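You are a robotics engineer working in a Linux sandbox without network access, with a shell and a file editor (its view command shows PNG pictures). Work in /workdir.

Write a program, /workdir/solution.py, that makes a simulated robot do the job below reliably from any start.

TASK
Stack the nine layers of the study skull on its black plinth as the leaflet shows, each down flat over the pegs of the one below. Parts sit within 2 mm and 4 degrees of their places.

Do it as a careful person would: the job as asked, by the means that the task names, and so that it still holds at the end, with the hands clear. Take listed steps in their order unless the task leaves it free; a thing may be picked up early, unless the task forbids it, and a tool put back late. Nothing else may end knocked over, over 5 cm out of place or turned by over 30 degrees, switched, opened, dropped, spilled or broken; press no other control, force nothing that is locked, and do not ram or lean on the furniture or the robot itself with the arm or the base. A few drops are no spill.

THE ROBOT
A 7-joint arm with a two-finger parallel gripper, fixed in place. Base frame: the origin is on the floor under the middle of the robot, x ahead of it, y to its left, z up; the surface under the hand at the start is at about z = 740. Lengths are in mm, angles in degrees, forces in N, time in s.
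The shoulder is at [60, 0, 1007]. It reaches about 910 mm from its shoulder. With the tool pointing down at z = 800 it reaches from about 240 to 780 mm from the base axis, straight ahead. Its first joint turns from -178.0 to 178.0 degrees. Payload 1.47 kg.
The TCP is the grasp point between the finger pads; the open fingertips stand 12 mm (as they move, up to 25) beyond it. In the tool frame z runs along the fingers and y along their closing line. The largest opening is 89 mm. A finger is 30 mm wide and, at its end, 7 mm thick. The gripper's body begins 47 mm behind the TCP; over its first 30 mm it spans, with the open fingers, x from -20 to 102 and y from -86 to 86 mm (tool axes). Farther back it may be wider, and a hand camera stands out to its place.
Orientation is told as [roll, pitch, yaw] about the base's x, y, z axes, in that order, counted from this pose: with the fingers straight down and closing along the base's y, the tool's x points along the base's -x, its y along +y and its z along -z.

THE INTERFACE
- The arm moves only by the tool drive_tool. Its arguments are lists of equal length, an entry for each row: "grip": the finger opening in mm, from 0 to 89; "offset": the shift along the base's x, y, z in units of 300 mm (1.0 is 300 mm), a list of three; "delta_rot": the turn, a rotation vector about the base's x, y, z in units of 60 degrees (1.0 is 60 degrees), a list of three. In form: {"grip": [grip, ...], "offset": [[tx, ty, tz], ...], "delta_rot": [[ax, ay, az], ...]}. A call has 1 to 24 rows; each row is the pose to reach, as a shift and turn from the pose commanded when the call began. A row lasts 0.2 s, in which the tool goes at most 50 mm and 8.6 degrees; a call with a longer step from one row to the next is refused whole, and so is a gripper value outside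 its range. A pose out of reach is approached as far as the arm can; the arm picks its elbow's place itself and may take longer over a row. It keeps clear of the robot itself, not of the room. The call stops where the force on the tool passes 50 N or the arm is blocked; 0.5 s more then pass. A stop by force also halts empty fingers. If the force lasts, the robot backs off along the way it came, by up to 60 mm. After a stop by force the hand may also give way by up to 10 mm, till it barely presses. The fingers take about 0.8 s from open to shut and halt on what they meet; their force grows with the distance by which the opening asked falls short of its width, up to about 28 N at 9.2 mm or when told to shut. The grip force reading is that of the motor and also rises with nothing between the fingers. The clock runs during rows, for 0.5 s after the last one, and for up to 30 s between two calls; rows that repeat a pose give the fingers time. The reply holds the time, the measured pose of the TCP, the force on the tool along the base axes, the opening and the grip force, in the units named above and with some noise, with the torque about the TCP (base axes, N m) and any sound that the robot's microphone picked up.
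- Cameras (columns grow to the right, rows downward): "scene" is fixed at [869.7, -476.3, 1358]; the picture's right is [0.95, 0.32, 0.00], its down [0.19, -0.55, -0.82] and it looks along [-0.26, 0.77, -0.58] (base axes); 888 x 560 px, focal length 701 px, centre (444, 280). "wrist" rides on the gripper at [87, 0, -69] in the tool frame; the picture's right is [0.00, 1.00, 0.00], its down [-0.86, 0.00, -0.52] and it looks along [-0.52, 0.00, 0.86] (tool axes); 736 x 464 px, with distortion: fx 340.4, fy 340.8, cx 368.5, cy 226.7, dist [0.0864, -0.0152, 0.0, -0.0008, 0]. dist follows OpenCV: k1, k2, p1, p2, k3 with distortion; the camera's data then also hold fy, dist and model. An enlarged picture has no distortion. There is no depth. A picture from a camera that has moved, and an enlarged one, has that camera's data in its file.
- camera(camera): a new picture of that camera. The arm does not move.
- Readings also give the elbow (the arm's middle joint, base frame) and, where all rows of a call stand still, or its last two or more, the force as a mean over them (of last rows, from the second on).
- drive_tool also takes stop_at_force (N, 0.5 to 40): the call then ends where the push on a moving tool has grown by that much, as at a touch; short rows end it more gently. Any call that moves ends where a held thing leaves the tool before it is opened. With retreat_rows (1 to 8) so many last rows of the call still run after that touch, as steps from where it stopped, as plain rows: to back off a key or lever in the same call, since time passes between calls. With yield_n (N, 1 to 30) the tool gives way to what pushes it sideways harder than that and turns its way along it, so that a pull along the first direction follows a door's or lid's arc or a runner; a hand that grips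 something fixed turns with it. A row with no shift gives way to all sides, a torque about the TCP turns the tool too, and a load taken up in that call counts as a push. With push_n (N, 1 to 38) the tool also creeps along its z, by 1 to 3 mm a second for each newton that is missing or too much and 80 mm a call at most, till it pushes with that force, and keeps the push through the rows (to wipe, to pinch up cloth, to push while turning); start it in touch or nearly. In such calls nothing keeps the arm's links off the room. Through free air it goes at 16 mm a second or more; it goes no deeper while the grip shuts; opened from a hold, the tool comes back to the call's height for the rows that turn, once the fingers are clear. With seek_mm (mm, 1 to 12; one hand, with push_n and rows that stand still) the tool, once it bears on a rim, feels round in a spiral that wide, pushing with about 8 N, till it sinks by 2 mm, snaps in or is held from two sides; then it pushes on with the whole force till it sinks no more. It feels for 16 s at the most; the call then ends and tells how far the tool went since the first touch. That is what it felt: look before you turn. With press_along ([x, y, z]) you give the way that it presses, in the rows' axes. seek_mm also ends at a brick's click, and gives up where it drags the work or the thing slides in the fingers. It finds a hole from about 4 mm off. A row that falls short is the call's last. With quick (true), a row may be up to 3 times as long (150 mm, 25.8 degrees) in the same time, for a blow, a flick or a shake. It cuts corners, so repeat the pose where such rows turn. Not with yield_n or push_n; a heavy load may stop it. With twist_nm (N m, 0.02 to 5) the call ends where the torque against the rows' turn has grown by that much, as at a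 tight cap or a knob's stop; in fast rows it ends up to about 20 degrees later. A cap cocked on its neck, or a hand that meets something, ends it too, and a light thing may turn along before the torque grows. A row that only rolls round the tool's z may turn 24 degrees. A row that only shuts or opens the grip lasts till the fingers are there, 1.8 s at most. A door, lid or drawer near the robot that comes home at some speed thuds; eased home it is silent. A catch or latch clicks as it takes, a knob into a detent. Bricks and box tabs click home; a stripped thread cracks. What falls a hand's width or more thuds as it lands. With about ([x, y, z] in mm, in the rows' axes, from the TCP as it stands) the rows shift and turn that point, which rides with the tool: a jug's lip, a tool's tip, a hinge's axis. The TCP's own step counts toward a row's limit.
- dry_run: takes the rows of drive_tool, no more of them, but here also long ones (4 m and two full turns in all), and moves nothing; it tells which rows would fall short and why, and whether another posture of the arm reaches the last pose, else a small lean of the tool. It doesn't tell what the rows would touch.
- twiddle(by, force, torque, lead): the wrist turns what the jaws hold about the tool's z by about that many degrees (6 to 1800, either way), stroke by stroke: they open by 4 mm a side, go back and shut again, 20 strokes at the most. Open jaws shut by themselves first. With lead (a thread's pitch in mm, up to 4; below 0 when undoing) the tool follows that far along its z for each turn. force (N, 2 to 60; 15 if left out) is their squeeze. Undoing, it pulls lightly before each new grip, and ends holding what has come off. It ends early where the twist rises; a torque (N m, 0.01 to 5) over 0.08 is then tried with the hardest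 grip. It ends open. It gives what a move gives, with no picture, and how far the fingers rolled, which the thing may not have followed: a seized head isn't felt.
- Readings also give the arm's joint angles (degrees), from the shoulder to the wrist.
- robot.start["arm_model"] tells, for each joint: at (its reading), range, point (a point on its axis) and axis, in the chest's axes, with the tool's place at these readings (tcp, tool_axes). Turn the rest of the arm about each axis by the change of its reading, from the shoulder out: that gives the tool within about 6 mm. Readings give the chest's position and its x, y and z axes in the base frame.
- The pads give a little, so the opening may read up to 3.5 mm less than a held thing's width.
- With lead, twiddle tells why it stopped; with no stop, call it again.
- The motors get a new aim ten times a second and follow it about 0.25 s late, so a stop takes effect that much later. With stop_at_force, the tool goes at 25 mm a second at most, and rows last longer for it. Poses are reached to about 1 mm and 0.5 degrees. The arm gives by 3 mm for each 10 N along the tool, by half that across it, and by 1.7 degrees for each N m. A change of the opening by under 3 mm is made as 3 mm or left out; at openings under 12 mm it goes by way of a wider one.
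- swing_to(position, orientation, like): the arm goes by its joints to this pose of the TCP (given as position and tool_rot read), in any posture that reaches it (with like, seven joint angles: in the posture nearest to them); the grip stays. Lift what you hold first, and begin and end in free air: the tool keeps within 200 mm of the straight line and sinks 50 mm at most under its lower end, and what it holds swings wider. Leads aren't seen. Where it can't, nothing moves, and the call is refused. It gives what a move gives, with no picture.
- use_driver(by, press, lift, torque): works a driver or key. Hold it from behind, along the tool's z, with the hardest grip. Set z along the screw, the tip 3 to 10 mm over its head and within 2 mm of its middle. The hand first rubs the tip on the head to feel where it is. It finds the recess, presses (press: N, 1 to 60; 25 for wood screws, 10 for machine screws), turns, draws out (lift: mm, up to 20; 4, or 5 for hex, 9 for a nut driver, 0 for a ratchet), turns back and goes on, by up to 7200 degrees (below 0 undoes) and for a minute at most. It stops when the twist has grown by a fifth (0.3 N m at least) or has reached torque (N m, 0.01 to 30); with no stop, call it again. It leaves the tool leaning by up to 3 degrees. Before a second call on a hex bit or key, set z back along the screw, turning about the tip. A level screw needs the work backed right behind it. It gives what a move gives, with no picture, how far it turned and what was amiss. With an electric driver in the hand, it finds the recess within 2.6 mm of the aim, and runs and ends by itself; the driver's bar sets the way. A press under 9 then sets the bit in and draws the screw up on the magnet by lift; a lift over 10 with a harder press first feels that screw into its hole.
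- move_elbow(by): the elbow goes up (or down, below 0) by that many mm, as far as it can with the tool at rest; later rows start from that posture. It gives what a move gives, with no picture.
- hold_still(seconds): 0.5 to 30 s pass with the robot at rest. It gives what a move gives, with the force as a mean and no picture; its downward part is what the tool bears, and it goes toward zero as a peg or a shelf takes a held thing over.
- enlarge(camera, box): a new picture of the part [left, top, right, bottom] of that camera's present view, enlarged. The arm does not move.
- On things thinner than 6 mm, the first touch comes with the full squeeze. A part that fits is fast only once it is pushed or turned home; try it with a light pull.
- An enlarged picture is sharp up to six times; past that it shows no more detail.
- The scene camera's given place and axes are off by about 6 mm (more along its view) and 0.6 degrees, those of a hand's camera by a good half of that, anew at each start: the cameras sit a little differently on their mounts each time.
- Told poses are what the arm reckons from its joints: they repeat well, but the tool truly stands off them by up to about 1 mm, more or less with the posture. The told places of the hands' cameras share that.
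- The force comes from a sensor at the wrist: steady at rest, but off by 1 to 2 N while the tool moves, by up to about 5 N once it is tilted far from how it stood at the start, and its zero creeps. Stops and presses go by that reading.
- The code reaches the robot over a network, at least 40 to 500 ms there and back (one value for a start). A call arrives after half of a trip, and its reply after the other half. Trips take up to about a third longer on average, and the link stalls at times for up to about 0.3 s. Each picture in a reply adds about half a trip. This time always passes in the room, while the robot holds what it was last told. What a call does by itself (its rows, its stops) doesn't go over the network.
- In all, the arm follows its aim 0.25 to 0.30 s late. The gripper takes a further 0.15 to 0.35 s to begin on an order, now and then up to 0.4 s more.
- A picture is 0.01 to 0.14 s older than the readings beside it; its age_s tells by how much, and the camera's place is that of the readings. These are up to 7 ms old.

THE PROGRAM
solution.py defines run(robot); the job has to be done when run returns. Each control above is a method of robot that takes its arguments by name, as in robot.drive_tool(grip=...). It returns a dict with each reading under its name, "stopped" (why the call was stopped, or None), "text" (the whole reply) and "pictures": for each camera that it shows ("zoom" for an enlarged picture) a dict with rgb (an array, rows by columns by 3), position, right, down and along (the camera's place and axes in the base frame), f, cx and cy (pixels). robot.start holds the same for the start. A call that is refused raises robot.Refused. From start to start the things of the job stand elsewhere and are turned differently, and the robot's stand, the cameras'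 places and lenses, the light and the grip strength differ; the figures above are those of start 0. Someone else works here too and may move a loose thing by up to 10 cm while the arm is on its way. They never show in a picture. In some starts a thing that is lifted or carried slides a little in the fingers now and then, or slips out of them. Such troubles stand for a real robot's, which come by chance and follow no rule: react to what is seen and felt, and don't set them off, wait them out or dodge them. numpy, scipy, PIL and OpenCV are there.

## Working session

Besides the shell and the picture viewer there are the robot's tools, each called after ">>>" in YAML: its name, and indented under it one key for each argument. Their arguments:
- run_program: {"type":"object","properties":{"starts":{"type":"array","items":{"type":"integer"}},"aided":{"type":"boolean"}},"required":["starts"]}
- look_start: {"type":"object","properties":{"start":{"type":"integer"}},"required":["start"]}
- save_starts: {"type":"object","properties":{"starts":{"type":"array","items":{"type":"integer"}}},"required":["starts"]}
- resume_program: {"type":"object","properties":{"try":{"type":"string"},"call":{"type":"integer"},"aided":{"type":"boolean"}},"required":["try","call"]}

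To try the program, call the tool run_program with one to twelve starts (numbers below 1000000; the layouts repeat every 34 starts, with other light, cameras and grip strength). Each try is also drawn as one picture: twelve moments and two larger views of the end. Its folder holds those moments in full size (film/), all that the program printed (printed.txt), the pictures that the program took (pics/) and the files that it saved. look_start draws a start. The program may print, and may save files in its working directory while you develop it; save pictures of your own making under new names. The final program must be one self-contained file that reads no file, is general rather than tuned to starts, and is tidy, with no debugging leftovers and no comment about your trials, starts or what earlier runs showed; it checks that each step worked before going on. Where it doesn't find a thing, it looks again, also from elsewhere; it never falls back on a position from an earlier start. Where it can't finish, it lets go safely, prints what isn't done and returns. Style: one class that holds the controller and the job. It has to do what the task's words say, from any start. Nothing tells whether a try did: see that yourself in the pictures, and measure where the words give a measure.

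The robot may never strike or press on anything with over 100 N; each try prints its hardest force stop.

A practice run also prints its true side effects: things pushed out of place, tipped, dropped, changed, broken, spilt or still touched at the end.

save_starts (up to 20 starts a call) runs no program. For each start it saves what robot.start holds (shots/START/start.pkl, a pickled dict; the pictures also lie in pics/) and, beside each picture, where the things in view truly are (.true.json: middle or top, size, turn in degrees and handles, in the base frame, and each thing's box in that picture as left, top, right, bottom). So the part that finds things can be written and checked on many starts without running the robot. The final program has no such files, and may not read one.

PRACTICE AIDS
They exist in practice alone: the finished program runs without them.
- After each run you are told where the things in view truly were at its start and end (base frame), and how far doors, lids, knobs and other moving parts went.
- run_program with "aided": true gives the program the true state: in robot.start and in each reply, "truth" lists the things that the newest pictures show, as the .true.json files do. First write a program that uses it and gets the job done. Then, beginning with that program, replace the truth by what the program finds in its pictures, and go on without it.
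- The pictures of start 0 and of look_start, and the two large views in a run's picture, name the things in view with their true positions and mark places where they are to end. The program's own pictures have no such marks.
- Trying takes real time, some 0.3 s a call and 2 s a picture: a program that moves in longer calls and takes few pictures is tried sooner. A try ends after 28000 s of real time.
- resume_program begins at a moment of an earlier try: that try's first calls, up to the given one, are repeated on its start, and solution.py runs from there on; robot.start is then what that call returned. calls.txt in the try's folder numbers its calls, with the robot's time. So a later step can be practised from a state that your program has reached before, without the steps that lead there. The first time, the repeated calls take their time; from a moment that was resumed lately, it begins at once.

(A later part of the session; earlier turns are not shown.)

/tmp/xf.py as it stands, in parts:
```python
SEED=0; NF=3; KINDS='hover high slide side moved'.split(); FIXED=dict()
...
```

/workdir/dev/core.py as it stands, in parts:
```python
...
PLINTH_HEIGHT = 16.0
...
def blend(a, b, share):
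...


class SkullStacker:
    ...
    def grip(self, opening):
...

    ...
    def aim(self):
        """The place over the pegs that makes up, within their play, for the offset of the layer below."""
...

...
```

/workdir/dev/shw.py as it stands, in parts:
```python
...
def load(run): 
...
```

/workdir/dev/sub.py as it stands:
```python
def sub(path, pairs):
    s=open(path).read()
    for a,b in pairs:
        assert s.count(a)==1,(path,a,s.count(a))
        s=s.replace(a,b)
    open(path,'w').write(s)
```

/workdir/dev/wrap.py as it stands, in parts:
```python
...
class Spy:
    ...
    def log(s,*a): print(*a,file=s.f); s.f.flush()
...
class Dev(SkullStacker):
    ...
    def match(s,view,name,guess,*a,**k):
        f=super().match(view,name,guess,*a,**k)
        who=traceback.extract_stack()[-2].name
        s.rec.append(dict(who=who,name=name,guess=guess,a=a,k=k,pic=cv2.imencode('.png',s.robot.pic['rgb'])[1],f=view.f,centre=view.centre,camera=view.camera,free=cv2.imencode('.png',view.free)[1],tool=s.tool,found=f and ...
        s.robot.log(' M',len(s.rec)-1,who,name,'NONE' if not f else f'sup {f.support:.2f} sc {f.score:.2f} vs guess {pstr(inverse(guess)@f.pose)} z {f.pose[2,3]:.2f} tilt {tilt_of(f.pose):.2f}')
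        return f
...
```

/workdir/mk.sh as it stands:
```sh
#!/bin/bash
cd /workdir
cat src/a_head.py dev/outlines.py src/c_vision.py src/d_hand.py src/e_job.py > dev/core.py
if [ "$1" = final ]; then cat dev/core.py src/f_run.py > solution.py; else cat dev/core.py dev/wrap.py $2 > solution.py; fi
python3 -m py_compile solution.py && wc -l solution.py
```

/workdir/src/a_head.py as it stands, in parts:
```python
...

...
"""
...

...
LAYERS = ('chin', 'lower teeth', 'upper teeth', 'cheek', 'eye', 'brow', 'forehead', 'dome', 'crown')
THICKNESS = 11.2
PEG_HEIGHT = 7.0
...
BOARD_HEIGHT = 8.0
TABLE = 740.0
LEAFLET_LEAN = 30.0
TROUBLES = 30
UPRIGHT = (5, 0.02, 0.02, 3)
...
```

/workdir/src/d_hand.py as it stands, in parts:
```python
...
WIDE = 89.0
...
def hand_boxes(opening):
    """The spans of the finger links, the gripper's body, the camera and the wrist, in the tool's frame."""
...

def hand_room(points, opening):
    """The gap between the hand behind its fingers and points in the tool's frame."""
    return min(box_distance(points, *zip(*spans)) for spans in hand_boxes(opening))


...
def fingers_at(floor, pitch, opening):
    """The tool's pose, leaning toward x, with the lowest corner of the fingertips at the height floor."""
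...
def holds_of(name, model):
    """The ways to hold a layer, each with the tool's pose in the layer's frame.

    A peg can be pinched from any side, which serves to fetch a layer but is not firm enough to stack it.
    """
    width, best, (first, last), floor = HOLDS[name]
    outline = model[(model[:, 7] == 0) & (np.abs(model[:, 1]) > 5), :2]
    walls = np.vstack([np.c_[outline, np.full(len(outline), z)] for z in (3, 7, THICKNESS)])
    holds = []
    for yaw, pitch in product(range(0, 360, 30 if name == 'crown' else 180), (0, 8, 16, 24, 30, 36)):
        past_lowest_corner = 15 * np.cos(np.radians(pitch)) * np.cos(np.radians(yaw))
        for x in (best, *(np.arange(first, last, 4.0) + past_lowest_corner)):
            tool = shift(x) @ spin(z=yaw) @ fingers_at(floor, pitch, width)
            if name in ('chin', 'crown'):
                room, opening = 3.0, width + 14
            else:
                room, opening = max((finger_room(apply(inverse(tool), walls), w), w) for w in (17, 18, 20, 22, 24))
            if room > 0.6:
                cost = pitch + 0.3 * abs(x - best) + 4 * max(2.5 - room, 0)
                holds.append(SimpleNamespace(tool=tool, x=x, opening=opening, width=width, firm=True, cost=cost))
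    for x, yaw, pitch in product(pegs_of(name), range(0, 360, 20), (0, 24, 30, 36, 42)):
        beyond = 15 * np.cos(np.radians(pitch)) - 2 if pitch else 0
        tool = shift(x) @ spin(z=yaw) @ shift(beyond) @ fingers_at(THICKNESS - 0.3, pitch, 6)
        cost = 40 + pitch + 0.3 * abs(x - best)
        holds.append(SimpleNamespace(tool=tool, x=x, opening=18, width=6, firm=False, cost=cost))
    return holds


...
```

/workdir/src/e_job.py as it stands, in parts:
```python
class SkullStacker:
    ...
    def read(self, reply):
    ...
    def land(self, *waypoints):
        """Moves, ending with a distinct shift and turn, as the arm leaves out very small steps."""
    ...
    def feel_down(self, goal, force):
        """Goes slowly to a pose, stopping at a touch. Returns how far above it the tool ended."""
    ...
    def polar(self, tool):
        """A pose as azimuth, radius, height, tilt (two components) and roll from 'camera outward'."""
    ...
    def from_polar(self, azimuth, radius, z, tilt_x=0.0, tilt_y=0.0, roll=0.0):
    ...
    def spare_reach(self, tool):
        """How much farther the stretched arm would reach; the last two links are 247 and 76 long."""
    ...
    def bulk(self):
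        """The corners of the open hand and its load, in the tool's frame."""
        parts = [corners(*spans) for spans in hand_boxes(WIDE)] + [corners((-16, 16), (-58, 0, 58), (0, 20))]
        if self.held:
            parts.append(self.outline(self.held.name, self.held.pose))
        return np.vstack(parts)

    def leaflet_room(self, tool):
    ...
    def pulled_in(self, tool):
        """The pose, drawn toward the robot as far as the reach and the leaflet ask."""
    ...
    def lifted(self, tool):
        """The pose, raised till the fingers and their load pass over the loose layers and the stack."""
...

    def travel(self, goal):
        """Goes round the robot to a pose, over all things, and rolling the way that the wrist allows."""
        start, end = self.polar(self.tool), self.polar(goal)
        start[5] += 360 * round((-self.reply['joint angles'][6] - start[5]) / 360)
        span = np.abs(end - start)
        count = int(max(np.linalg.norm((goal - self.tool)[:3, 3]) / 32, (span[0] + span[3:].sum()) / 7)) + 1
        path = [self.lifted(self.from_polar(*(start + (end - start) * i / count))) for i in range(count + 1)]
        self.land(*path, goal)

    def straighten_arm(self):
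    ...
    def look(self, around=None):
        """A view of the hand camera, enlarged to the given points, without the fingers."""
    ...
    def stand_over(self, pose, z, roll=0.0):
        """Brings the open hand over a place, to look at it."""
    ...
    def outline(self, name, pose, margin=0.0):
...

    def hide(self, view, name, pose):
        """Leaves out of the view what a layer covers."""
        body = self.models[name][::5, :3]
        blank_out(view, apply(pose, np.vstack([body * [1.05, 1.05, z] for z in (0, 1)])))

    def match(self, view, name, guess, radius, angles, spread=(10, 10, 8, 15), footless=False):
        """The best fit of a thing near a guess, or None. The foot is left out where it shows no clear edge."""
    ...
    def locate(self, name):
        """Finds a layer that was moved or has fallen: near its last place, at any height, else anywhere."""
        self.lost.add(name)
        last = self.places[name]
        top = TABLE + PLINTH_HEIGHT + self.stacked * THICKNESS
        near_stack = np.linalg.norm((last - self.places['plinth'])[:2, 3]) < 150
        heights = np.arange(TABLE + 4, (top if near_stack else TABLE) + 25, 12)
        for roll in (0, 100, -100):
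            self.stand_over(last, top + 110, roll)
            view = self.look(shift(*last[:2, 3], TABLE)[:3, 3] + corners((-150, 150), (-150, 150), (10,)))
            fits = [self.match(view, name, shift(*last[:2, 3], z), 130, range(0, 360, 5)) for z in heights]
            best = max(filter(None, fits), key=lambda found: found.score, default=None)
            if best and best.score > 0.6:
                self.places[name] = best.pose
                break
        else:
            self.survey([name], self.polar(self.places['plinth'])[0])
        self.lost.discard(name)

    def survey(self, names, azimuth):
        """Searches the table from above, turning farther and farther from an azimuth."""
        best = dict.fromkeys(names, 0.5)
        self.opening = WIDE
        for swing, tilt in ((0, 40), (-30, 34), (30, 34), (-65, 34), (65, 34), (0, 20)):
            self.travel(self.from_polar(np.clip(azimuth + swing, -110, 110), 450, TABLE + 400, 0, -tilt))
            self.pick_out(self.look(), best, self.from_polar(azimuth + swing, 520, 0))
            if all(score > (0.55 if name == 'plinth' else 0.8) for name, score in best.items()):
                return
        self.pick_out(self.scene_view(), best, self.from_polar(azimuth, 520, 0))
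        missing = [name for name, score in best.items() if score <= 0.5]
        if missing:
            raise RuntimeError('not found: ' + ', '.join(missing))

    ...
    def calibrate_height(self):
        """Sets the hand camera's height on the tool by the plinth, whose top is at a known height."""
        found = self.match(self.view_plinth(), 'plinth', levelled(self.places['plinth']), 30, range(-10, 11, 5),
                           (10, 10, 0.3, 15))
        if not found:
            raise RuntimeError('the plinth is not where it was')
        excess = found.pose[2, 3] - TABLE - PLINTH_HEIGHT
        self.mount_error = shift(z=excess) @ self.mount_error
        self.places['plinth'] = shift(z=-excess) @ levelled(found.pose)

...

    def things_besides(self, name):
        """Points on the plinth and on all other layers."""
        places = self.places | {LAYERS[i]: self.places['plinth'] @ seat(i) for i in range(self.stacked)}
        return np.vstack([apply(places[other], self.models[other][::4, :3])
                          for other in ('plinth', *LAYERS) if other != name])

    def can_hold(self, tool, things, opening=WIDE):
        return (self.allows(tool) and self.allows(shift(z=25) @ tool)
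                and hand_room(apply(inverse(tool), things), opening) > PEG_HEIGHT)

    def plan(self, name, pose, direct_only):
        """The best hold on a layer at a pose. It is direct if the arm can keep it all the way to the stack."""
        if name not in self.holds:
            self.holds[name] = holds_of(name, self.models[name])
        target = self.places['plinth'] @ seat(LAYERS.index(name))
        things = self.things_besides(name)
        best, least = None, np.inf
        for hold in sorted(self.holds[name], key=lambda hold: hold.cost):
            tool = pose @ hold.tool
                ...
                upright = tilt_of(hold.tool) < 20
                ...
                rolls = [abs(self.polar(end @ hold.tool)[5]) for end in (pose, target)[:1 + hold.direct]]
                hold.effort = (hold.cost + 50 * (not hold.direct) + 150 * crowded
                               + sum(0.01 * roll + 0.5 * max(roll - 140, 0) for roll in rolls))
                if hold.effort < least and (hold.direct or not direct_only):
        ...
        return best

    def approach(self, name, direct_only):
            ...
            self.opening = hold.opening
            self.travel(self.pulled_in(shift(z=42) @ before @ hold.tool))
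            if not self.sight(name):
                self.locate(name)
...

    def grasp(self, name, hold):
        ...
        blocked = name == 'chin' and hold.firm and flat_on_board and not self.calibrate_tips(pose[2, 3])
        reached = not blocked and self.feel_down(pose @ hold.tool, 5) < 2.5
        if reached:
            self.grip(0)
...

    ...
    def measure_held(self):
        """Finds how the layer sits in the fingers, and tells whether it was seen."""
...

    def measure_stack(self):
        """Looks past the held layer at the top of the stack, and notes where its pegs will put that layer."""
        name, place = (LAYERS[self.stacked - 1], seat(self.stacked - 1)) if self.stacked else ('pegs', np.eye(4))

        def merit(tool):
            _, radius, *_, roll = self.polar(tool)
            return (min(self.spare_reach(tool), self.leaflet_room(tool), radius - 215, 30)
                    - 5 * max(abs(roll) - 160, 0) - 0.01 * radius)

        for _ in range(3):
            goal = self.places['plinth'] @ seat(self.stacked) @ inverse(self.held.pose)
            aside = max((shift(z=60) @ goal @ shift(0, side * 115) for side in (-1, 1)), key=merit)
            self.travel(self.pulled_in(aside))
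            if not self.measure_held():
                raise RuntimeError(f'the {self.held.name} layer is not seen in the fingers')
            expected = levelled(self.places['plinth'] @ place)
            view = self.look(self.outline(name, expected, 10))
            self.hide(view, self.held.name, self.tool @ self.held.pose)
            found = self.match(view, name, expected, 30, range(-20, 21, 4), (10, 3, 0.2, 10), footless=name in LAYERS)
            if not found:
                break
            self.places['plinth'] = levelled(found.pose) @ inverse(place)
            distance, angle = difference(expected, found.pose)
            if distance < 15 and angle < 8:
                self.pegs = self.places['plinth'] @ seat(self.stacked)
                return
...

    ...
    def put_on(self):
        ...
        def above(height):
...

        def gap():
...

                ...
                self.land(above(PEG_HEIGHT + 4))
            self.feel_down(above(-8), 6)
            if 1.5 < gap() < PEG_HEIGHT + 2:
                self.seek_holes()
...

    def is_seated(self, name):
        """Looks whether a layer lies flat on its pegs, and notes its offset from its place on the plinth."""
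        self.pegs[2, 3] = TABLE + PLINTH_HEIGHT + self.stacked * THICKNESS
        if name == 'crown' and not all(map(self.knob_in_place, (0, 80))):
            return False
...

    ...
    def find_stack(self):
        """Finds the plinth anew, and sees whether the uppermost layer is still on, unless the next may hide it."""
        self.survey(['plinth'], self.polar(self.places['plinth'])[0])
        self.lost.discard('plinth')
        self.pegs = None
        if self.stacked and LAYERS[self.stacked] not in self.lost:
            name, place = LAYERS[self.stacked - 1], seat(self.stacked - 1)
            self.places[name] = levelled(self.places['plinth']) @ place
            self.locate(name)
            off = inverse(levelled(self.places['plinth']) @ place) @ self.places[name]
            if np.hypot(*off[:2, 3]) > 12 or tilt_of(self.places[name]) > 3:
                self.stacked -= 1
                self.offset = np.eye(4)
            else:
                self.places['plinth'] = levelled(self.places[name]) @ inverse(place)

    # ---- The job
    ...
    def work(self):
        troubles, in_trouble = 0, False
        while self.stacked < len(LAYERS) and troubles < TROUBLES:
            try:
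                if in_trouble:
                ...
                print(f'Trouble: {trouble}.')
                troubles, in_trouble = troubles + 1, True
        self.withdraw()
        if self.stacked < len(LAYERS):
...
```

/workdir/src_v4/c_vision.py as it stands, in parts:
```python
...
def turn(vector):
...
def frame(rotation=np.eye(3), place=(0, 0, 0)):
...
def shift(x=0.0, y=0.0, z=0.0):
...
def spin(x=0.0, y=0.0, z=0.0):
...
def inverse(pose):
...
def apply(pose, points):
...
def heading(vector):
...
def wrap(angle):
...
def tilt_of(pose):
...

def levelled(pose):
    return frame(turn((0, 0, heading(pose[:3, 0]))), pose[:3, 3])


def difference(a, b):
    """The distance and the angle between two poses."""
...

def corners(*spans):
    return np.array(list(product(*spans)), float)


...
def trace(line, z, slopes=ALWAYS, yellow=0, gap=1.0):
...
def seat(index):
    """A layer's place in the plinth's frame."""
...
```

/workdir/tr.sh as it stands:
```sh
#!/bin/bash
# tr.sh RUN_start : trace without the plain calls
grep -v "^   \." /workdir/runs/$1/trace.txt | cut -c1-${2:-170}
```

```bash
cd /workdir && cat > /tmp/e2.py <<'E'
import sys; sys.path.insert(0,'dev')
from sub import sub
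sub('src/a_head.py',[('TROUBLES = 30','ASIDE = 115.0\nTROUBLES_PER_LAYER = 10')])
sub('src/d_hand.py',[
('''def hand_room(points''','''def hand_corners(opening):
    return np.vstack([corners(*spans) for spans in hand_boxes(opening)])


def hand_room(points'''),
('''np.cos(np.radians(pitch)) - 2 if pitch''','''np.cos(np.radians(pitch)) - 1 if pitch'''),
('''fingers_at(THICKNESS - 0.3, pitch, 6)''','''fingers_at(THICKNESS, pitch, 6)'''),
('''opening=18, width=6''','''opening=12, width=6'''),
])
sub('src/e_job.py',[
('''        parts = [corners(*spans) for spans in hand_boxes(WIDE)] + [corners((-16, 16), (-58, 0, 58), (0, 20))]
''','''        parts = [hand_corners(WIDE), corners((-16, 16), (-58, 0, 58), (0, 20))]
'''),
('''    def travel(self, goal):
''','''    def skirting(self, tool):
        """The pose, pushed aside so that a load passes beside the stack, unless it starts from over it."""
        if not self.held:
            return tool
        start, away = ((pose @ self.held.pose - self.places['plinth'])[:2, 3] for pose in (self.tool, tool))
        berth = min(np.hypot(*start), ASIDE)
        return shift(*away * max(berth / (np.hypot(*away) + 0.1) - 1, 0)) @ tool

    def travel(self, goal):
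'''),
('''        path = [self.lifted(self.from_polar(*(start + (end - start) * i / count))) for i in range(count + 1)]
        self.land(*path, goal)
''','''        path = [self.from_polar(*(start + (end - start) * i / count)) for i in range(count + 1)]
        self.land(*(self.lifted(self.skirting(tool)) for tool in path), goal)
'''),
('''    def hide(self, view''','''    def points_of(self, names):
        places = self.places | {LAYERS[i]: self.places['plinth'] @ seat(i) for i in range(self.stacked)}
        return np.vstack([apply(places[name], self.models[name][::4, :3]) for name in names])

    def hide(self, view'''),
('''        """Finds a layer that was moved or has fallen: near its last place, at any height, else anywhere."""
''','''        """Finds a layer that was moved or has fallen: level or leaning near its last place, else anywhere."""
'''),
('''        near_stack = np.linalg.norm((last - self.places['plinth'])[:2, 3]) < 150
        heights = np.arange(TABLE + 4, (top if near_stack else TABLE) + 25, 12)
        for roll in (0, 100, -100):
''','''        near_stack = np.linalg.norm((last - self.places['plinth'])[:2, 3]) < 200
        planes = [shift(*last[:2, 3], z) for z in np.arange(TABLE + 4, (top if near_stack else TABLE) + 25, 12)]
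        planes += self.leanings() if near_stack else []
        for roll in (0, 100, -100):
'''),
('''            fits = [self.match(view, name, shift(*last[:2, 3], z), 130, range(0, 360, 5)) for z in heights]
''','''            fits = [self.match(view, name, plane, 130, range(0, 360, 5))
                    for plane in planes if faces(plane, view.camera[:3, 3])]
'''),
('''    def survey(self, names''','''    def leanings(self):
        """Tilted planes in which a layer may lean on the plinth or on the stack."""
        supports = [(['plinth'], [22]), (LAYERS[:self.stacked], [22, 36, 50, 64, 78])]
        return [plane for names, tilts in supports if names for tilt in tilts
                for plane in touching_planes(self.points_of(names), tilt)]

    def survey(self, names'''),
('''    def things_besides(self, name):
        """Points on the plinth and on all other layers."""
        places = self.places | {LAYERS[i]: self.places['plinth'] @ seat(i) for i in range(self.stacked)}
        return np.vstack([apply(places[other], self.models[other][::4, :3])
                          for other in ('plinth', *LAYERS) if other != name])

''',''),
('''                and hand_room(apply(inverse(tool), things), opening) > PEG_HEIGHT)
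''','''                and apply(tool, hand_corners(opening))[:, 2].min() > TABLE + BOARD_HEIGHT + 4
                and hand_room(apply(inverse(tool), things), opening) > PEG_HEIGHT)
'''),
('''        things = self.things_besides(name)
        best, least''','''        things = self.points_of({'plinth', *LAYERS} - {name})
        best, least'''),
('''        things = self.things_besides(name)
        box =''','''        things = self.points_of({'plinth', *LAYERS} - {name})
        box ='''),
('''(not hold.direct) + 150 * crowded
''','''(not hold.direct) + 150 * crowded + 2 * max(tilt_of(tool) - 42, 0)
'''),
('''            self.travel(self.pulled_in(shift(z=42) @ before @ hold.tool))
''','''            try:
                self.travel(self.pulled_in(before @ shift(z=42) @ hold.tool))
            except RuntimeError:
                for similar in self.holds[name]:
                    similar.cost += 50 * (difference(similar.tool, hold.tool)[1] < 15)
                raise
'''),
('''        reached = not blocked and self.feel_down(pose @ hold.tool, 5) < 2.5
''','''        press = 0 if hold.firm else 1.8
        reached = not blocked and self.feel_down(pose @ shift(z=-press) @ hold.tool, 5) < 2.5 + press
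'''),
('''    def measure_stack(self):
        """Looks past the held layer at the top of the stack, and notes where its pegs will put that layer."""
        name, place = (LAYERS[self.stacked - 1], seat(self.stacked - 1)) if self.stacked else ('pegs', np.eye(4))

        def merit(tool):
            _, radius, *_, roll = self.polar(tool)
            return (min(self.spare_reach(tool), self.leaflet_room(tool), radius - 215, 30)
                    - 5 * max(abs(roll) - 160, 0) - 0.01 * radius)

        for _ in range(3):
            goal = self.places['plinth'] @ seat(self.stacked) @ inverse(self.held.pose)
            aside = max((shift(z=60) @ goal @ shift(0, side * 115) for side in (-1, 1)), key=merit)
            self.travel(self.pulled_in(aside))
            if not self.measure_held():
                raise RuntimeError(f'the {self.held.name} layer is not seen in the fingers')
            expected = levelled(self.places['plinth'] @ place)
            view = self.look(self.outline(name, expected, 10))
            self.hide(view, self.held.name, self.tool @ self.held.pose)
            found = self.match(view, name, expected, 30, range(-20, 21, 4), (10, 3, 0.2, 10), footless=name in LAYERS)
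            if not found:
                break
            self.places['plinth'] = levelled(found.pose) @ inverse(place)
            distance, angle = difference(expected, found.pose)
            if distance < 15 and angle < 8:
''','''    def sight_top(self, margin, radius, angles):
        """Notes the plinth's place by what is uppermost on it, and tells whether that was seen."""
        name, place = (LAYERS[self.stacked - 1], seat(self.stacked - 1)) if self.stacked else ('pegs', np.eye(4))
        expected = levelled(self.places['plinth'] @ place)
        view = self.look(self.outline(name, expected, margin))
        if self.held:
            self.hide(view, self.held.name, self.tool @ self.held.pose)
        found = self.match(view, name, expected, radius, angles, (10, 3, 0.2, 10), footless=name in LAYERS)
        if not found or abs((found.pose - expected)[2, 3]) > 5:
            return False
        self.places['plinth'] = levelled(found.pose) @ inverse(place)
        return True

    def measure_stack(self):
        """Looks past the held layer at the top of the stack, and notes where its pegs will put that layer."""
        def merit(tool):
            _, radius, *_, roll = self.polar(tool)
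            return (min(self.spare_reach(tool), self.leaflet_room(tool), radius - 215, 30)
                    - 5 * max(abs(roll) - 160, 0) - 0.06 * difference(self.tool, tool)[0] - 0.01 * radius)

        for _ in range(3):
            before = levelled(self.places['plinth'])
            goal = before @ seat(self.stacked) @ inverse(self.held.pose)
            aside = max((shift(z=60) @ goal @ shift(0, side * ASIDE) for side in (-1, 1)), key=merit)
            self.travel(self.pulled_in(aside))
            if not self.measure_held():
                raise RuntimeError(f'the {self.held.name} layer is not seen in the fingers')
            if not self.sight_top(10, 30, range(-20, 21, 4)):
                break
            distance, angle = difference(before, self.places['plinth'])
            if distance < 15 and angle < 8:
'''),
('''            self.feel_down(above(-8), 6)
''','''            for _ in range(2):
                if gap() > 1.5:
                    self.feel_down(above(-8), 6)
'''),
('''        """Finds the plinth anew, and sees whether the uppermost layer is still on, unless the next may hide it."""
        self.survey(['plinth'], self.polar(self.places['plinth'])[0])
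        self.lost.discard('plinth')
        self.pegs = None
        if self.stacked and LAYERS[self.stacked] not in self.lost:
            name, place = LAYERS[self.stacked - 1], seat(self.stacked - 1)
            self.places[name] = levelled(self.places['plinth']) @ place
            self.locate(name)
            off = inverse(levelled(self.places['plinth']) @ place) @ self.places[name]
            if np.hypot(*off[:2, 3]) > 12 or tilt_of(self.places[name]) > 3:
                self.stacked -= 1
                self.offset = np.eye(4)
            else:
                self.places['plinth'] = levelled(self.places[name]) @ inverse(place)
''','''        """Finds the bare plinth anew, or the stack by its uppermost layer, unless a stray one may hide that."""
        def seen_from(roll):
            top = self.places['plinth'] @ seat(self.stacked)
            self.stand_over(top, top[2, 3] + 130, roll)
            return self.sight_top(110, 120, range(0, 360, 5))

        if not self.stacked:
            self.survey(['plinth'], self.polar(self.places['plinth'])[0])
        elif LAYERS[self.stacked] not in self.lost and not any(map(seen_from, (0, 100, -100))):
            self.stacked -= 1
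            self.lost.add(LAYERS[self.stacked])
            self.offset = np.eye(4)
        self.lost.discard('plinth')
        self.pegs = None
'''),
('''        troubles, in_trouble = 0, False
        while self.stacked < len(LAYERS) and troubles < TROUBLES:
''','''        troubles, in_trouble = [0] * len(LAYERS), False
        while self.stacked < len(LAYERS) and max(troubles) < TROUBLES_PER_LAYER:
'''),
('''                troubles, in_trouble = troubles + 1, True
''','''                troubles[self.stacked] += 1
                in_trouble = True
'''),
])
sub('src/c_vision.py',[
('''def corners(*spans):''','''def faces(plane, point):
    """Whether a point sees the upper side of a plane, and not at a grazing angle."""
    local = apply(inverse(plane), point)
    return local[2] > 0.35 * np.linalg.norm(local)


def touching_planes(points, tilt):
    """Planes of one tilt that rest on the points from all sides, each as a pose at its touch."""
    turns = [spin(z=azimuth) @ spin(y=tilt) for azimuth in np.arange(0, 360, 15 / np.sin(np.radians(tilt)))]
    return [shift(*points[(points @ pose[:3, 2]).argmax()]) @ pose for pose in turns]


def corners(*spans):'''),
])
sub('dev/wrap.py',[("        s.rec.append(dict(who=who","        if who=='locate' and not f and s.rec and s.rec[-1].get('n')==s.robot.n: return f\n        s.rec.append(dict(n=s.robot.n,who=who")])
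E
python3 /tmp/e2.py; ./mk.sh; python3 dev/t_plan.py -25 | md5sum;  python3 dev/t_plan.py -25 | grep -c RELAY; python3 dev/t_plan.py -25 | grep "NONE\|NO PLACE\|PEG"; head -5 runs/021_start9/calls.txt; grep -n "" runs/021_start9/calls.txt | sed -n 214,219p | cut -c1-150
```

```text
1265 solution.py
8b6c390d35e4c9bbf6c1966d173ed3c9  -
21
1 ['upper teeth:RELAY PEG p30 roll-1 to r635 d199 turn81 0.3s', 'cheek:p8 c11 roll13,13']
7 ['lower teeth:RELAY PEG p0 roll-149 to r499 d382 turn36 0.3s', 'upper teeth:RELAY PEG p24 roll1 to r499 d243 turn43 0.3s']
14 ['lower teeth:RELAY PEG p0 roll149 to r497 d400 turn38 0.3s']
19 ['lower teeth:RELAY bar p24 roll16 to r657 d0 turn46 0.3s', 'upper teeth:RELAY PEG p30 roll9 to r588 d235 turn7 0.2s', 'eye:RELAY bar p0 roll1 to r444 d0 turn59 0.7s']
21 ['upper teeth:RELAY PEG p30 roll-4 to r566 d259 turn16 0.2s', 'eye:p0 c8 roll-7,-168']
30 ['upper teeth:RELAY PEG p24 roll-0 to r563 d493 turn4 0.3s']
31 ['upper teeth:RELAY PEG p24 roll-8 to r619 d199 turn4 0.2s']
32 ['upper teeth:RELAY PEG p24 roll6 to r498 d516 turn0 0.2s']
33 ['forehead:RELAY PEG p24 roll6 to r632 d170 turn11 0.4s']
1 1.4 s drive_tool
2 6.5 s drive_tool
3 8.7 s drive_tool
4 8.8 s enlarge
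5 15.4 s drive_tool
214:214 472.1 s drive_tool
215:215 473.9 s drive_tool
216:216 477.7 s drive_tool
217:217 479.5 s drive_tool
218:218 485.0 s drive_tool
219:219 485.0 s enlarge
```

```bash
cd /workdir && cat > /tmp/e3.py <<'E'
import sys; sys.path.insert(0,'dev')
from sub import sub
sub('src/e_job.py',[
('''        expected = levelled(self.places['plinth'] @ place)
        view = self.look(self.outline(name, expected, margin))
''','''        expected = levelled(self.places['plinth'], TABLE + PLINTH_HEIGHT) @ place
        view = self.look(self.outline(name, expected, margin))
'''),
('''        self.pegs[2, 3] = TABLE + PLINTH_HEIGHT + self.stacked * THICKNESS
''','''        self.pegs = levelled(self.pegs, TABLE + PLINTH_HEIGHT + self.stacked * THICKNESS)
'''),
('''shift(z=-excess) @ levelled(found.pose)''','''levelled(found.pose, TABLE + PLINTH_HEIGHT)'''),
])
sub('src/c_vision.py',[
('''def levelled(pose):
    return frame(turn((0, 0, heading(pose[:3, 0]))), pose[:3, 3])
''','''def levelled(pose, z=None):
    return shift(*pose[:2, 3], pose[2, 3] if z is None else z) @ spin(z=heading(pose[:3, 0]))
''')])
E
python3 /tmp/e3.py; grep "MOUNT\|LEAFLET\|TIPS" runs/021_start9/trace.txt
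cat > dev/x_res.py <<'E'

def run(robot):
    st=pickle.load(open('/workdir/shots/9/start.pkl','rb'))
    class R:
        start={**st,**{k:v for k,v in robot.start.items() if k not in('pictures','arm_model')}}; Refused=robot.Refused
        def __getattr__(s,k): return getattr(robot,k)
    spy=Spy(R()); now=spy.start; spy.start=st; d=Dev(spy); spy.job=d; d.read(now); d.opening=0
    rec=pickle.load(open('/workdir/runs/021_start9/rec.pkl','rb'))
    d.mount_error=frame(turn(MOUNT[1]),MOUNT[0]); d.places['leaflet']=frame(turn(LEAF[1]),LEAF[0])
    d.places['plinth']=[r for r in rec if r['who']=='is_seated' and r['name']=='plinth'][-1]['found']
    d.stacked=6; d.places['forehead']=shift(446,-176,852); d.lost={'forehead'}
    for i in range(6): d.places[LAYERS[i]]=d.places['plinth']@seat(i)
    d.places['dome']=shift(358,59,748)@spin(z=180); d.places['crown']=shift(489,151,741)@spin(z=-158)
    d.spots=[d.polar(shift(x,y,748))[:2] for x,y in ((392,-411),(610,-69),(568,-411),(392,-59))]
    try: d.work()
    except Exception: traceback.print_exc()
    finally: pickle.dump(d.rec,open('rec.pkl','wb')); print(d.offs)
E
python3 - <<'E'
import re
t=open('/workdir/runs/021_start9/trace.txt').read()
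g=lambda k:'('+re.findall(k+r' (\[.*\])',t)[-1].replace('][','],[')+')'
open('/workdir/dev/x_res.py','a').write(f"MOUNT={g('MOUNT')}\nLEAF={g('LEAFLET')}\n")
E
tail -2 dev/x_res.py; ./mk.sh dev dev/x_res.py
```

```text
LEAFLET [702.7, -136.41, 760.32][0.54, -60.1, 0.32]
MOUNT [6.7, -1.64, -0.0][0.01, 0.59, -0.22]
MOUNT [6.7, -1.64, -2.29][0.01, 0.59, -0.22]
TIPS -0.05 True
MOUNT=([6.7, -1.64, -2.29],[0.01, 0.59, -0.22])
LEAF=([702.7, -136.41, 760.32],[0.54, -60.1, 0.32])
1284 solution.py
```

>>> resume_program:
  try: "021_start9"
  call: 217
  aided: true

```text
start 9: the program ran to its end; ended at 621 s after 64 calls; force stops 0; side effects: none; picture: runs/022_start9/film.png
truly, at the start (base frame, mm): skull plinth middle [480.0, -231.0, 751.0], turned 169.0 degrees; chin layer middle [392.0, -411.0, 757.0], turned -90.0 degrees; lower teeth layer middle [610.0, -69.0, 757.0], turned -80.0 degrees; upper teeth layer middle [548.0, -561.0, 757.0], turned -160.0 degrees; cheek layer middle [568.0, -411.0, 757.0], turned -90.0 degrees; eye layer middle [392.0, -59.0, 757.0], turned -90.0 degrees; brow layer middle [383.0, -548.0, 757.0], turned 129.0 degrees; forehead layer middle [613.0, 118.0, 757.0], turned 134.0 degrees; dome layer middle [358.0, 59.0, 756.0], turned -90.0 degrees; crown layer middle [489.0, 151.0, 754.0], turned -68.0 degrees; layer board middle [480.0, -470.0, 744.0], turned -90.0 degrees
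truly, at the end (base frame, mm): skull plinth middle [480.0, -231.0, 751.0], turned 169.0 degrees; chin layer middle [480.0, -229.0, 765.0], turned 169.0 degrees; lower teeth layer middle [478.0, -237.0, 776.0], turned 169.0 degrees; upper teeth layer middle [478.0, -242.0, 787.0], turned 169.0 degrees; cheek layer middle [477.0, -246.0, 799.0], turned 169.0 degrees; eye layer middle [477.0, -249.0, 810.0], turned 169.0 degrees; brow layer middle [477.0, -248.0, 821.0], turned 169.0 degrees; forehead layer middle [475.0, -251.0, 832.0], turned 170.0 degrees; dome layer middle [476.0, -248.0, 842.0], turned 170.0 degrees; crown layer middle [477.0, -241.0, 860.0], turned 170.0 degrees; layer board middle [480.0, -470.0, 744.0], turned -90.0 degrees; skull board middle [480.0, 0.0, 744.0], turned -90.0 degrees; skull leaflet middle [807.0, -144.0, 873.0], turned -91.0 degrees
All nine layers are stacked.
[[-0.3, -1.0], [0.5, -0.1], [-0.5, 0.3]]
```

```bash
cd /workdir && ./tr.sh 022_start9 | head -16 && cat > dev/x_rim.py <<'E'

# ---------------- practice-only fault injection
def fumble(s,why):
    s.robot.log('FAULT',why,s.held.name)
    for g in (s.held.opening+1,0):
        s.robot.drive_tool(grip=[float(g)]*2,offset=[[0,0,0]]*2,delta_rot=[[0,0,0]]*2)
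    s.grip(0)
_init=Dev.__init__
def init(s,robot):
    _init(s,robot); s.rng=np.random.default_rng(int(abs(robot.start['position'][0]*10+robot.start['position'][1]*1000))+SEED); s.left=dict(DROPS); s.watch=None
Dev.__init__=init
_ms=Dev.measure_stack
def ms(s):
    _ms(s)
    if s.left.get(s.stacked):
        s.left[s.stacked]-=1; u=s.rng.uniform(.2,.8)
        s.land(blend(s.tool,shift(z=30)@s.aim()@inverse(s.held.pose),u)); s.watch=(s.held.name,round(u,2)); fumble(s,'edge')
Dev.measure_stack=ms
_loc=Dev.locate
def loc(s,name):
    try: _loc(s,name)
    finally:
        if s.watch:
            t=s.robot.truth[name]; print('drop',s.watch,'->',np.round(apply(inverse(s.places['plinth']),t['centre'])),'tilt',t.get('tilt')); s.watch=None
Dev.locate=loc
E
(echo; echo "SEED=1; DROPS={3:1,4:1,5:1,6:2,7:2,8:2}"; cat dev/x_rim.py) > /tmp/xf.py; ./mk.sh dev /tmp/xf.py
```

```text
LOCATE forehead
 M 0 locate forehead NONE
 M 1 locate forehead sup 0.89 sc 0.89 vs guess [73.62, 12.77, -13.5][-6.16, 11.78, 8.74] z 769.00 tilt 47.71
 M 2 locate forehead sup 0.89 sc 0.89 vs guess [64.43, -44.17, -20.16][10.89, 11.47, -10.31] z 769.01 tilt 47.71
 M 3 locate forehead sup 0.89 sc 0.89 vs guess [68.67, 44.3, -2.51][-20.59, -1.95, 19.61] z 768.98 tilt 47.70
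 M 4 locate forehead sup 0.89 sc 0.89 vs guess [74.96, 11.18, 4.98][-5.83, -2.21, 6.74] z 768.98 tilt 47.70
 M 5 locate forehead sup 0.89 sc 0.89 vs guess [69.39, -41.12, -1.6][8.91, -2.41, -6.14] z 769.01 tilt 47.71
 located [496.37, -147.55, 769.0][-35.2, 38.87, 82.16]
PICK forehead
 M 6 sight forehead sup 0.79 sc 0.67 vs guess [-0.21, 0.42, -1.09][0.5, -0.31, -0.04] z 768.43 tilt 47.42
 HOLD x -14 pitch 8 open 24 cost 8.0 firm True direct True r/roll [459. 105.]
 feel_down left 0.5 xy [0.11 0.06]
 M 7 measure_held forehead sup 0.94 sc 0.57 vs guess [0.46, -0.04, 0.23][-0.19, 0.24, 0.16] z 883.07 tilt 0.38
 M 8 sight_top brow sup 0.85 sc 0.85 vs guess [-0.32, -0.69, -0.15][-0.08, -0.04, -0.44] z 811.85 tilt 0.09
 M 9 measure_held forehead sup 0.88 sc 0.53 vs guess [-0.23, -0.02, 0.08][0.2, -0.18, -0.04] z 833.61 tilt 0.61
 feel_down left 7.51 xy [-0.44 -0.06]
1292 solution.py
```

>>> run_program:
  starts: [3,6,8,14,19,21]
  aided: true

```text
start 3: the program ran to its end; ended at 1268 s after 539 calls; force stops 0; side effects: none; picture: runs/023_start3/film.png
truly, at the start (base frame, mm): skull plinth middle [539.0, -184.0, 751.0], turned -10.0 degrees; chin layer middle [394.0, -365.0, 757.0], turned -89.0 degrees; lower teeth layer middle [566.0, -9.0, 757.0], turned -92.0 degrees; upper teeth layer middle [569.0, -479.0, 757.0], turned -89.0 degrees; cheek layer middle [570.0, -361.0, 757.0], turned -89.0 degrees; eye layer middle [373.0, -18.0, 757.0], turned 29.0 degrees; brow layer middle [436.0, -503.0, 757.0], turned -4.0 degrees; forehead layer middle [655.0, 107.0, 757.0], turned -68.0 degrees; dome layer middle [439.0, 135.0, 756.0], turned -1.0 degrees; crown layer middle [529.0, 102.0, 762.0], turned -128.0 degrees; layer board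 middle [484.0, -422.0, 744.0], turned -89.0 degrees; skull leaflet middle [839.0, -211.0, 873.0], turned -81.0 degrees; skull board middle [483.0, 53.0, 744.0], turned -92.0 degrees
truly, at the end (base frame, mm): skull plinth middle [538.0, -187.0, 751.0], turned -10.0 degrees; chin layer middle [538.0, -189.0, 765.0], turned -10.0 degrees; lower teeth layer middle [539.0, -182.0, 776.0], turned -9.0 degrees; upper teeth layer middle [540.0, -177.0, 787.0], turned -9.0 degrees; cheek layer middle [541.0, -173.0, 799.0], turned -9.0 degrees; eye layer middle [541.0, -170.0, 810.0], turned -9.0 degrees; brow layer middle [541.0, -171.0, 817.0], turned 171.0 degrees; forehead layer middle [655.0, 107.0, 757.0], turned -68.0 degrees; dome layer middle [439.0, 135.0, 756.0], turned -1.0 degrees; crown layer middle [529.0, 102.0, 762.0], turned -128.0 degrees
tips 0.75
Trouble: the cheek layer has slipped out of the fingers.
drop ('cheek', 0.33) -> [ 7. 89.  3.] tilt 11
Trouble: the eye layer has slipped out of the fingers.
drop ('eye', 0.22) -> [ -26. -105.   -7.] tilt 0
Trouble: the brow layer has slipped out of the fingers.
drop ('brow', 0.63) -> [ -11. -116.   -7.] tilt 170
Trouble: the brow layer does not lie flat in its place.
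Trouble: not found: brow.
Trouble: not found: brow.
Trouble: not found: brow.
Trouble: not found: brow.
Trouble: not found: brow.
Trouble: not found: brow.
Trouble: not found: brow.
Trouble: not found: brow.
Giving up. Not stacked: brow, forehead, dome, crown.
real 1114 calls 539 clock 1268.4 offsets [[-0.0,0.1],[0.6,0.4],[0.1,0.3],[0.1,-0.3],[-0.2,1.5],'N',[-0.3,-0.0],[-0.3,-0.0],[-0.3,-0.0]]

start 6: the program ran to its end; ended at 987 s after 401 calls; force stops 0; side effects: none; picture: runs/023_start6/film.png
truly, at the start (base frame, mm): skull plinth middle [469.0, -123.0, 751.0], turned -93.0 degrees; chin layer middle [392.0, -261.0, 757.0], turned -90.0 degrees; lower teeth layer middle [585.0, 82.0, 757.0], turned 149.0 degrees; upper teeth layer middle [592.0, -402.0, 757.0], turned 2.0 degrees; cheek layer middle [568.0, -261.0, 757.0], turned -90.0 degrees; eye layer middle [393.0, 67.0, 757.0], turned -65.0 degrees; brow layer middle [388.0, -379.0, 757.0], turned -90.0 degrees; forehead layer middle [593.0, 265.0, 757.0], turned 108.0 degrees; dome layer middle [352.0, 213.0, 756.0], turned -88.0 degrees; crown layer middle [356.0, 307.0, 754.0], turned 130.0 degrees; skull board middle [475.0, 157.0, 744.0], turned -88.0 degrees; yellow t-shirt middle [582.0, 484.0, 775.0], its own corners (two of the hem, then the upper outer ends) [[557.0, 544.0, 741.0], [604.0, 493.0, 741.0], [570.0, 381.0, 742.0], [542.0, 460.0, 741.0]], the middle of its top edge [561.0, 469.0, 817.0], 17% lying open
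truly, at the end (base frame, mm): skull plinth middle [469.0, -123.0, 751.0], turned -93.0 degrees; chin layer middle [467.0, -123.0, 765.0], turned -93.0 degrees; lower teeth layer middle [475.0, -123.0, 776.0], turned -93.0 degrees; upper teeth layer middle [479.0, -124.0, 787.0], turned -93.0 degrees; cheek layer middle [484.0, -124.0, 799.0], turned -94.0 degrees; eye layer middle [487.0, -123.0, 810.0], turned -94.0 degrees; brow layer middle [486.0, -123.0, 821.0], turned -93.0 degrees; forehead layer middle [417.0, -264.0, 757.0], turned 83.0 degrees; dome layer middle [352.0, 213.0, 756.0], turned -88.0 degrees; crown layer middle [356.0, 307.0, 754.0], turned 130.0 degrees; layer board middle [480.0, -320.0, 744.0], turned -90.0 degrees; skull board middle [475.0, 157.0, 744.0], turned -88.0 degrees
tips -0.31
Trouble: the cheek layer has slipped out of the fingers.
drop ('cheek', 0.74) -> [-13.  59.  30.] tilt 59
Trouble: the eye layer has slipped out of the fingers.
drop ('eye', 0.71) -> [-15. -90.   2.] tilt 11
Trouble: the brow layer has slipped out of the fingers.
drop ('brow', 0.37) -> [-14.  82.   6.] tilt 6
Trouble: the forehead layer has slipped out of the fingers.
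drop ('forehead', 0.48) -> [-17. 147.   1.] tilt 180
Trouble: the forehead layer is not seen in the fingers.
Trouble: the hand could not be brought to the forehead layer.
Trouble: the forehead layer is not seen in the fingers.
Trouble: the forehead layer is not seen in the fingers.
Trouble: the forehead layer has slipped out of the fingers.
drop ('forehead', 0.31) -> [11. 98.  1.] tilt 169
Trouble: the forehead layer is not seen in the fingers.
Trouble: the hand could not be brought to the forehead layer.
Trouble: the hand could not be brought to the forehead layer.
Trouble: the forehead layer is not seen in the fingers.
Giving up. Not stacked: forehead, dome, crown.
real 1046 calls 401 clock 987.4 offsets [[-0.7,0.1],[-0.5,-0.1],[0.4,-0.7],[-0.2,-0.0],[-0.4,0.8],[0.5,-0.1]]

start 8: the program ran to its end; ended at 3473 s after 970 calls; force stops 0; side effects: none; picture: runs/023_start8/film.png
truly, at the start (base frame, mm): skull plinth middle [512.0, -102.0, 751.0], turned -74.0 degrees; chin layer middle [365.0, -265.0, 757.0], turned -91.0 degrees; lower teeth layer middle [513.0, 81.0, 757.0], turned 100.0 degrees; upper teeth layer middle [535.0, -387.0, 757.0], turned -91.0 degrees; cheek layer middle [541.0, -269.0, 757.0], turned -91.0 degrees; eye layer middle [311.0, 88.0, 757.0], turned 24.0 degrees; brow layer middle [339.0, -380.0, 757.0], turned 77.0 degrees; forehead layer middle [629.0, 230.0, 754.0], turned -20.0 degrees; dome layer middle [303.0, 236.0, 756.0], turned -93.0 degrees; crown layer middle [400.0, 266.0, 762.0], turned 74.0 degrees; layer board middle [452.0, -326.0, 744.0], turned -91.0 degrees
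truly, at the end (base frame, mm): skull plinth middle [512.0, -102.0, 751.0], turned -74.0 degrees; chin layer middle [511.0, -102.0, 765.0], turned -74.0 degrees; lower teeth layer middle [519.0, -100.0, 776.0], turned -74.0 degrees; upper teeth layer middle [523.0, -100.0, 787.0], turned -74.0 degrees; cheek layer middle [528.0, -98.0, 799.0], turned -75.0 degrees; eye layer middle [531.0, -97.0, 810.0], turned -74.0 degrees; brow layer middle [529.0, -97.0, 821.0], turned -74.0 degrees; forehead layer middle [532.0, -97.0, 832.0], turned -73.0 degrees; dome layer middle [501.0, -3.0, 748.0], turned 140.0 degrees; crown layer middle [400.0, 266.0, 762.0], turned 74.0 degrees; skull board middle [421.0, 170.0, 744.0], turned -93.0 degrees; skull leaflet middle [786.0, -84.0, 873.0], turned -88.0 degrees; layer board middle [452.0, -326.0, 744.0], turned -91.0 degrees
tips 0.47
Trouble: the lower teeth layer has slipped out of the fingers.
Trouble: the cheek layer has slipped out of the fingers.
Trouble: the cheek layer has slipped out of the fingers.
drop ('cheek', 0.62) -> [-2. 76. 20.] tilt 42
Trouble: the eye layer has slipped out of the fingers.
drop ('eye', 0.53) -> [-29. -59.  26.] tilt 56
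Trouble: the brow layer has slipped out of the fingers.
drop ('brow', 0.22) -> [-11.  94.   6.] tilt 5
Trouble: the forehead layer has slipped out of the fingers.
Trouble: the forehead layer has slipped out of the fingers.
Trouble: the forehead layer has slipped out of the fingers.
drop ('forehead', 0.25) -> [-16. -66.  26.] tilt 69
Trouble: the forehead layer has slipped out of the fingers.
drop ('forehead', 0.36) -> [ -9. -62.  27.] tilt 77
Trouble: the dome layer has slipped out of the fingers.
Trouble: the dome layer has slipped out of the fingers.
drop ('dome', 0.36) -> [ -11. -100.   -8.] tilt 171
Trouble: the hand could not be brought to the dome layer.
Trouble: the hand could not be brought to the dome layer.
Trouble: the hand could not be brought to the dome layer.
Trouble: the hand could not be brought to the dome layer.
Trouble: the hand could not be brought to the dome layer.
Trouble: the hand could not be brought to the dome layer.
Trouble: the hand could not be brought to the dome layer.
Trouble: the hand could not be brought to the dome layer.
Giving up. Not stacked: dome, crown.
real 3314 calls 970 clock 3473.1 offsets [[-0.4,0.2],[-0.0,-0.1],[-0.3,-0.5],[-0.1,0.6],[0.4,0.9],[0.2,-0.2],[-1.2,1.1],'N',[0.4,0.3]]

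start 14: the program ran to its end; ended at 4443 s after 1408 calls; force stops 0; side effects: none; picture: runs/023_start14/film.png
truly, at the start (base frame, mm): skull plinth middle [505.0, -185.0, 751.0], turned -90.0 degrees; chin layer middle [392.0, -361.0, 757.0], turned -90.0 degrees; lower teeth layer middle [627.0, -26.0, 757.0], turned -145.0 degrees; upper teeth layer middle [564.0, -479.0, 757.0], turned -90.0 degrees; cheek layer middle [604.0, -346.0, 757.0], turned 8.0 degrees; eye layer middle [428.0, -31.0, 757.0], turned -89.0 degrees; brow layer middle [383.0, -484.0, 757.0], turned 17.0 degrees; forehead layer middle [714.0, 217.0, 749.0], turned 179.0 degrees; dome layer middle [432.0, 186.0, 753.0], turned -74.0 degrees; crown layer middle [379.0, 80.0, 762.0], turned 31.0 degrees; layer board middle [480.0, -420.0, 744.0], turned -90.0 degrees
truly, at the end (base frame, mm): skull plinth middle [505.0, -185.0, 751.0], turned -90.0 degrees; chin layer middle [504.0, -185.0, 765.0], turned -90.0 degrees; lower teeth layer middle [512.0, -185.0, 776.0], turned -90.0 degrees; upper teeth layer middle [516.0, -185.0, 787.0], turned -90.0 degrees; cheek layer middle [521.0, -185.0, 799.0], turned -90.0 degrees; eye layer middle [429.0, -27.0, 757.0], turned 86.0 degrees; brow layer middle [383.0, -484.0, 757.0], turned 17.0 degrees; forehead layer middle [714.0, 217.0, 749.0], turned 179.0 degrees; dome layer middle [432.0, 186.0, 753.0], turned -74.0 degrees; crown layer middle [379.0, 80.0, 762.0], turned 31.0 degrees
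tips 0.42
Trouble: the cheek layer has slipped out of the fingers.
drop ('cheek', 0.73) -> [-23.  79.  17.] tilt 36
Trouble: the eye layer has slipped out of the fingers.
drop ('eye', 0.62) -> [   2. -138.    1.] tilt 170
Trouble: the hand could not be brought to the eye layer.
Trouble: the hand could not be brought to the eye layer.
Trouble: the eye layer is not seen in the fingers.
Trouble: the hand could not be brought to the eye layer.
Trouble: the hand could not be brought to the eye layer.
Trouble: the hand could not be brought to the eye layer.
Trouble: the hand could not be brought to the eye layer.
Trouble: the hand could not be brought to the eye layer.
Trouble: the hand could not be brought to the eye layer.
Giving up. Not stacked: eye, brow, forehead, dome, crown.
real 3805 calls 1408 clock 4442.6 offsets [[0.1,0.2],[-0.2,0.5],[-1.0,-0.1],[-0.4,-0.0]]

start 19: the program ran to its end; ended at 3171 s after 1165 calls; force stops 0; side effects: none; picture: runs/023_start19/film.png
truly, at the start (base frame, mm): skull plinth middle [626.0, 287.0, 751.0], turned -65.0 degrees; chin layer middle [638.0, 57.0, 757.0], turned -45.0 degrees; lower teeth layer middle [524.0, 448.0, 757.0], turned -30.0 degrees; upper teeth layer middle [877.0, 82.0, 757.0], turned 163.0 degrees; cheek layer middle [763.0, 182.0, 757.0], turned -45.0 degrees; eye layer middle [393.0, 276.0, 757.0], turned 131.0 degrees; brow layer middle [744.0, -33.0, 757.0], turned -150.0 degrees; forehead layer middle [505.0, 592.0, 754.0], turned -46.0 degrees; dome layer middle [268.0, 377.0, 756.0], turned 98.0 degrees; crown layer middle [329.0, 499.0, 762.0], turned -69.0 degrees; skull board middle [397.0, 410.0, 744.0], turned -47.0 degrees
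truly, at the end (base frame, mm): skull plinth middle [626.0, 287.0, 751.0], turned -65.0 degrees; chin layer middle [625.0, 286.0, 765.0], turned -65.0 degrees; lower teeth layer middle [631.0, 289.0, 776.0], turned -65.0 degrees; upper teeth layer middle [636.0, 291.0, 787.0], turned -66.0 degrees; cheek layer middle [640.0, 293.0, 799.0], turned -66.0 degrees; eye layer middle [414.0, 294.0, 757.0], turned 130.0 degrees; brow layer middle [744.0, -33.0, 757.0], turned -150.0 degrees; forehead layer middle [505.0, 592.0, 754.0], turned -46.0 degrees; dome layer middle [268.0, 377.0, 756.0], turned 98.0 degrees; crown layer middle [329.0, 499.0, 762.0], turned -69.0 degrees; skull board middle [397.0, 410.0, 744.0], turned -47.0 degrees
tips -0.85
Trouble: the cheek layer has slipped out of the fingers.
drop ('cheek', 0.75) -> [-19.  70.  20.] tilt 40
Trouble: the eye layer has slipped out of the fingers.
drop ('eye', 0.64) -> [  -5. -123.   -7.] tilt 171
Trouble: the eye layer is not seen in the fingers.
Trouble: the hand could not be brought to the eye layer.
Trouble: the hand could not be brought to the eye layer.
Trouble: the hand could not be brought to the eye layer.
Trouble: the hand could not be brought to the eye layer.
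Trouble: the hand could not be brought to the eye layer.
Trouble: the hand could not be brought to the eye layer.
Trouble: the hand could not be brought to the eye layer.
Trouble: the hand could not be brought to the eye layer.
Giving up. Not stacked: eye, brow, forehead, dome, crown.
real 2110 calls 1165 clock 3170.5 offsets [[-0.8,0.2],[-0.5,0.4],[0.2,-0.3],[-0.2,0.1]]

start 21: the program ran to its end; ended at 1499 s after 568 calls; force stops 0; side effects: none; picture: runs/023_start21/film.png
truly, at the start (base frame, mm): skull plinth middle [593.0, 344.0, 751.0], turned 134.0 degrees; chin layer middle [611.0, 91.0, 757.0], turned -42.0 degrees; lower teeth layer middle [494.0, 485.0, 757.0], turned -64.0 degrees; upper teeth layer middle [867.0, 163.0, 757.0], turned 176.0 degrees; cheek layer middle [729.0, 221.0, 757.0], turned -42.0 degrees; eye layer middle [365.0, 338.0, 757.0], turned -49.0 degrees; brow layer middle [743.0, 47.0, 757.0], turned 48.0 degrees; forehead layer middle [424.0, 610.0, 757.0], turned 76.0 degrees; dome layer middle [262.0, 404.0, 756.0], turned -49.0 degrees; crown layer middle [238.0, 532.0, 754.0], turned -133.0 degrees; skull board middle [392.0, 440.0, 744.0], turned -49.0 degrees
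truly, at the end (base frame, mm): skull plinth middle [593.0, 344.0, 751.0], turned 134.0 degrees; chin layer middle [594.0, 345.0, 765.0], turned 134.0 degrees; lower teeth layer middle [588.0, 339.0, 776.0], turned 134.0 degrees; upper teeth layer middle [585.0, 336.0, 787.0], turned 134.0 degrees; cheek layer middle [581.0, 332.0, 799.0], turned 134.0 degrees; eye layer middle [579.0, 330.0, 810.0], turned 134.0 degrees; brow layer middle [579.0, 331.0, 821.0], turned 134.0 degrees; forehead layer middle [577.0, 329.0, 832.0], turned 134.0 degrees; dome layer middle [460.0, 424.0, 756.0], turned -52.0 degrees; crown layer middle [238.0, 532.0, 754.0], turned -133.0 degrees
tips 0.19
Trouble: the cheek layer has slipped out of the fingers.
drop ('cheek', 0.79) -> [-15. -41.  43.] tilt 10
Trouble: the eye layer has slipped out of the fingers.
drop ('eye', 0.36) -> [-15. -68.  25.] tilt 51
Trouble: the brow layer has slipped out of the fingers.
drop ('brow', 0.76) -> [-15. -27.  65.] tilt 0
Trouble: the forehead layer has slipped out of the fingers.
drop ('forehead', 0.55) -> [-26. 148.   2.] tilt 169
Trouble: the forehead layer has slipped out of the fingers.
drop ('forehead', 0.63) -> [ -2. 119.   2.] tilt 0
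Trouble: the dome layer has slipped out of the fingers.
drop ('dome', 0.75) -> [-33. 149.   1.] tilt 171
Trouble: the hand could not be brought to the dome layer.
Trouble: the arm did not get to its goal (stopped in row 6: the arm was blocked (arm near the robot's body); the commanded pose is now the measured one).
Trouble: the arm did not get to its goal (stopped in row 1: the arm was blocked (arm near the robot's body); the commanded pose is now the measured one).
Trouble: the arm did not get to its goal (stopped in row 1: the arm was blocked (arm near the robot's body); the commanded pose is now the measured one).
Trouble: the arm did not get to its goal (stopped in row 1: the arm was blocked (arm near the robot's body); the commanded pose is now the measured one).
Trouble: the arm did not get to its goal (stopped in row 1: the arm was blocked (arm near the robot's body); the commanded pose is now the measured one).
Trouble: the arm did not get to its goal (stopped in row 1: the arm was blocked (arm near the robot's body); the commanded pose is now the measured one).
Trouble: the arm did not get to its goal (stopped in row 1: the arm was blocked (arm near the robot's body); the commanded pose is now the measured one).
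Trouble: the arm did not get to its goal (stopped in row 1: the arm was blocked (arm near the robot's body); the commanded pose is now the measured one).
Giving up. Not stacked: dome, crown.
real 1424 calls 568 clock 1498.9 offsets [[0.3,-0.0],[-0.4,0.3],[0.2,0.1],[-0.7,0.0],[0.6,0.9],[-0.3,-1.6],'N',[0.4,-0.6],[-0.5,0.6]]
```

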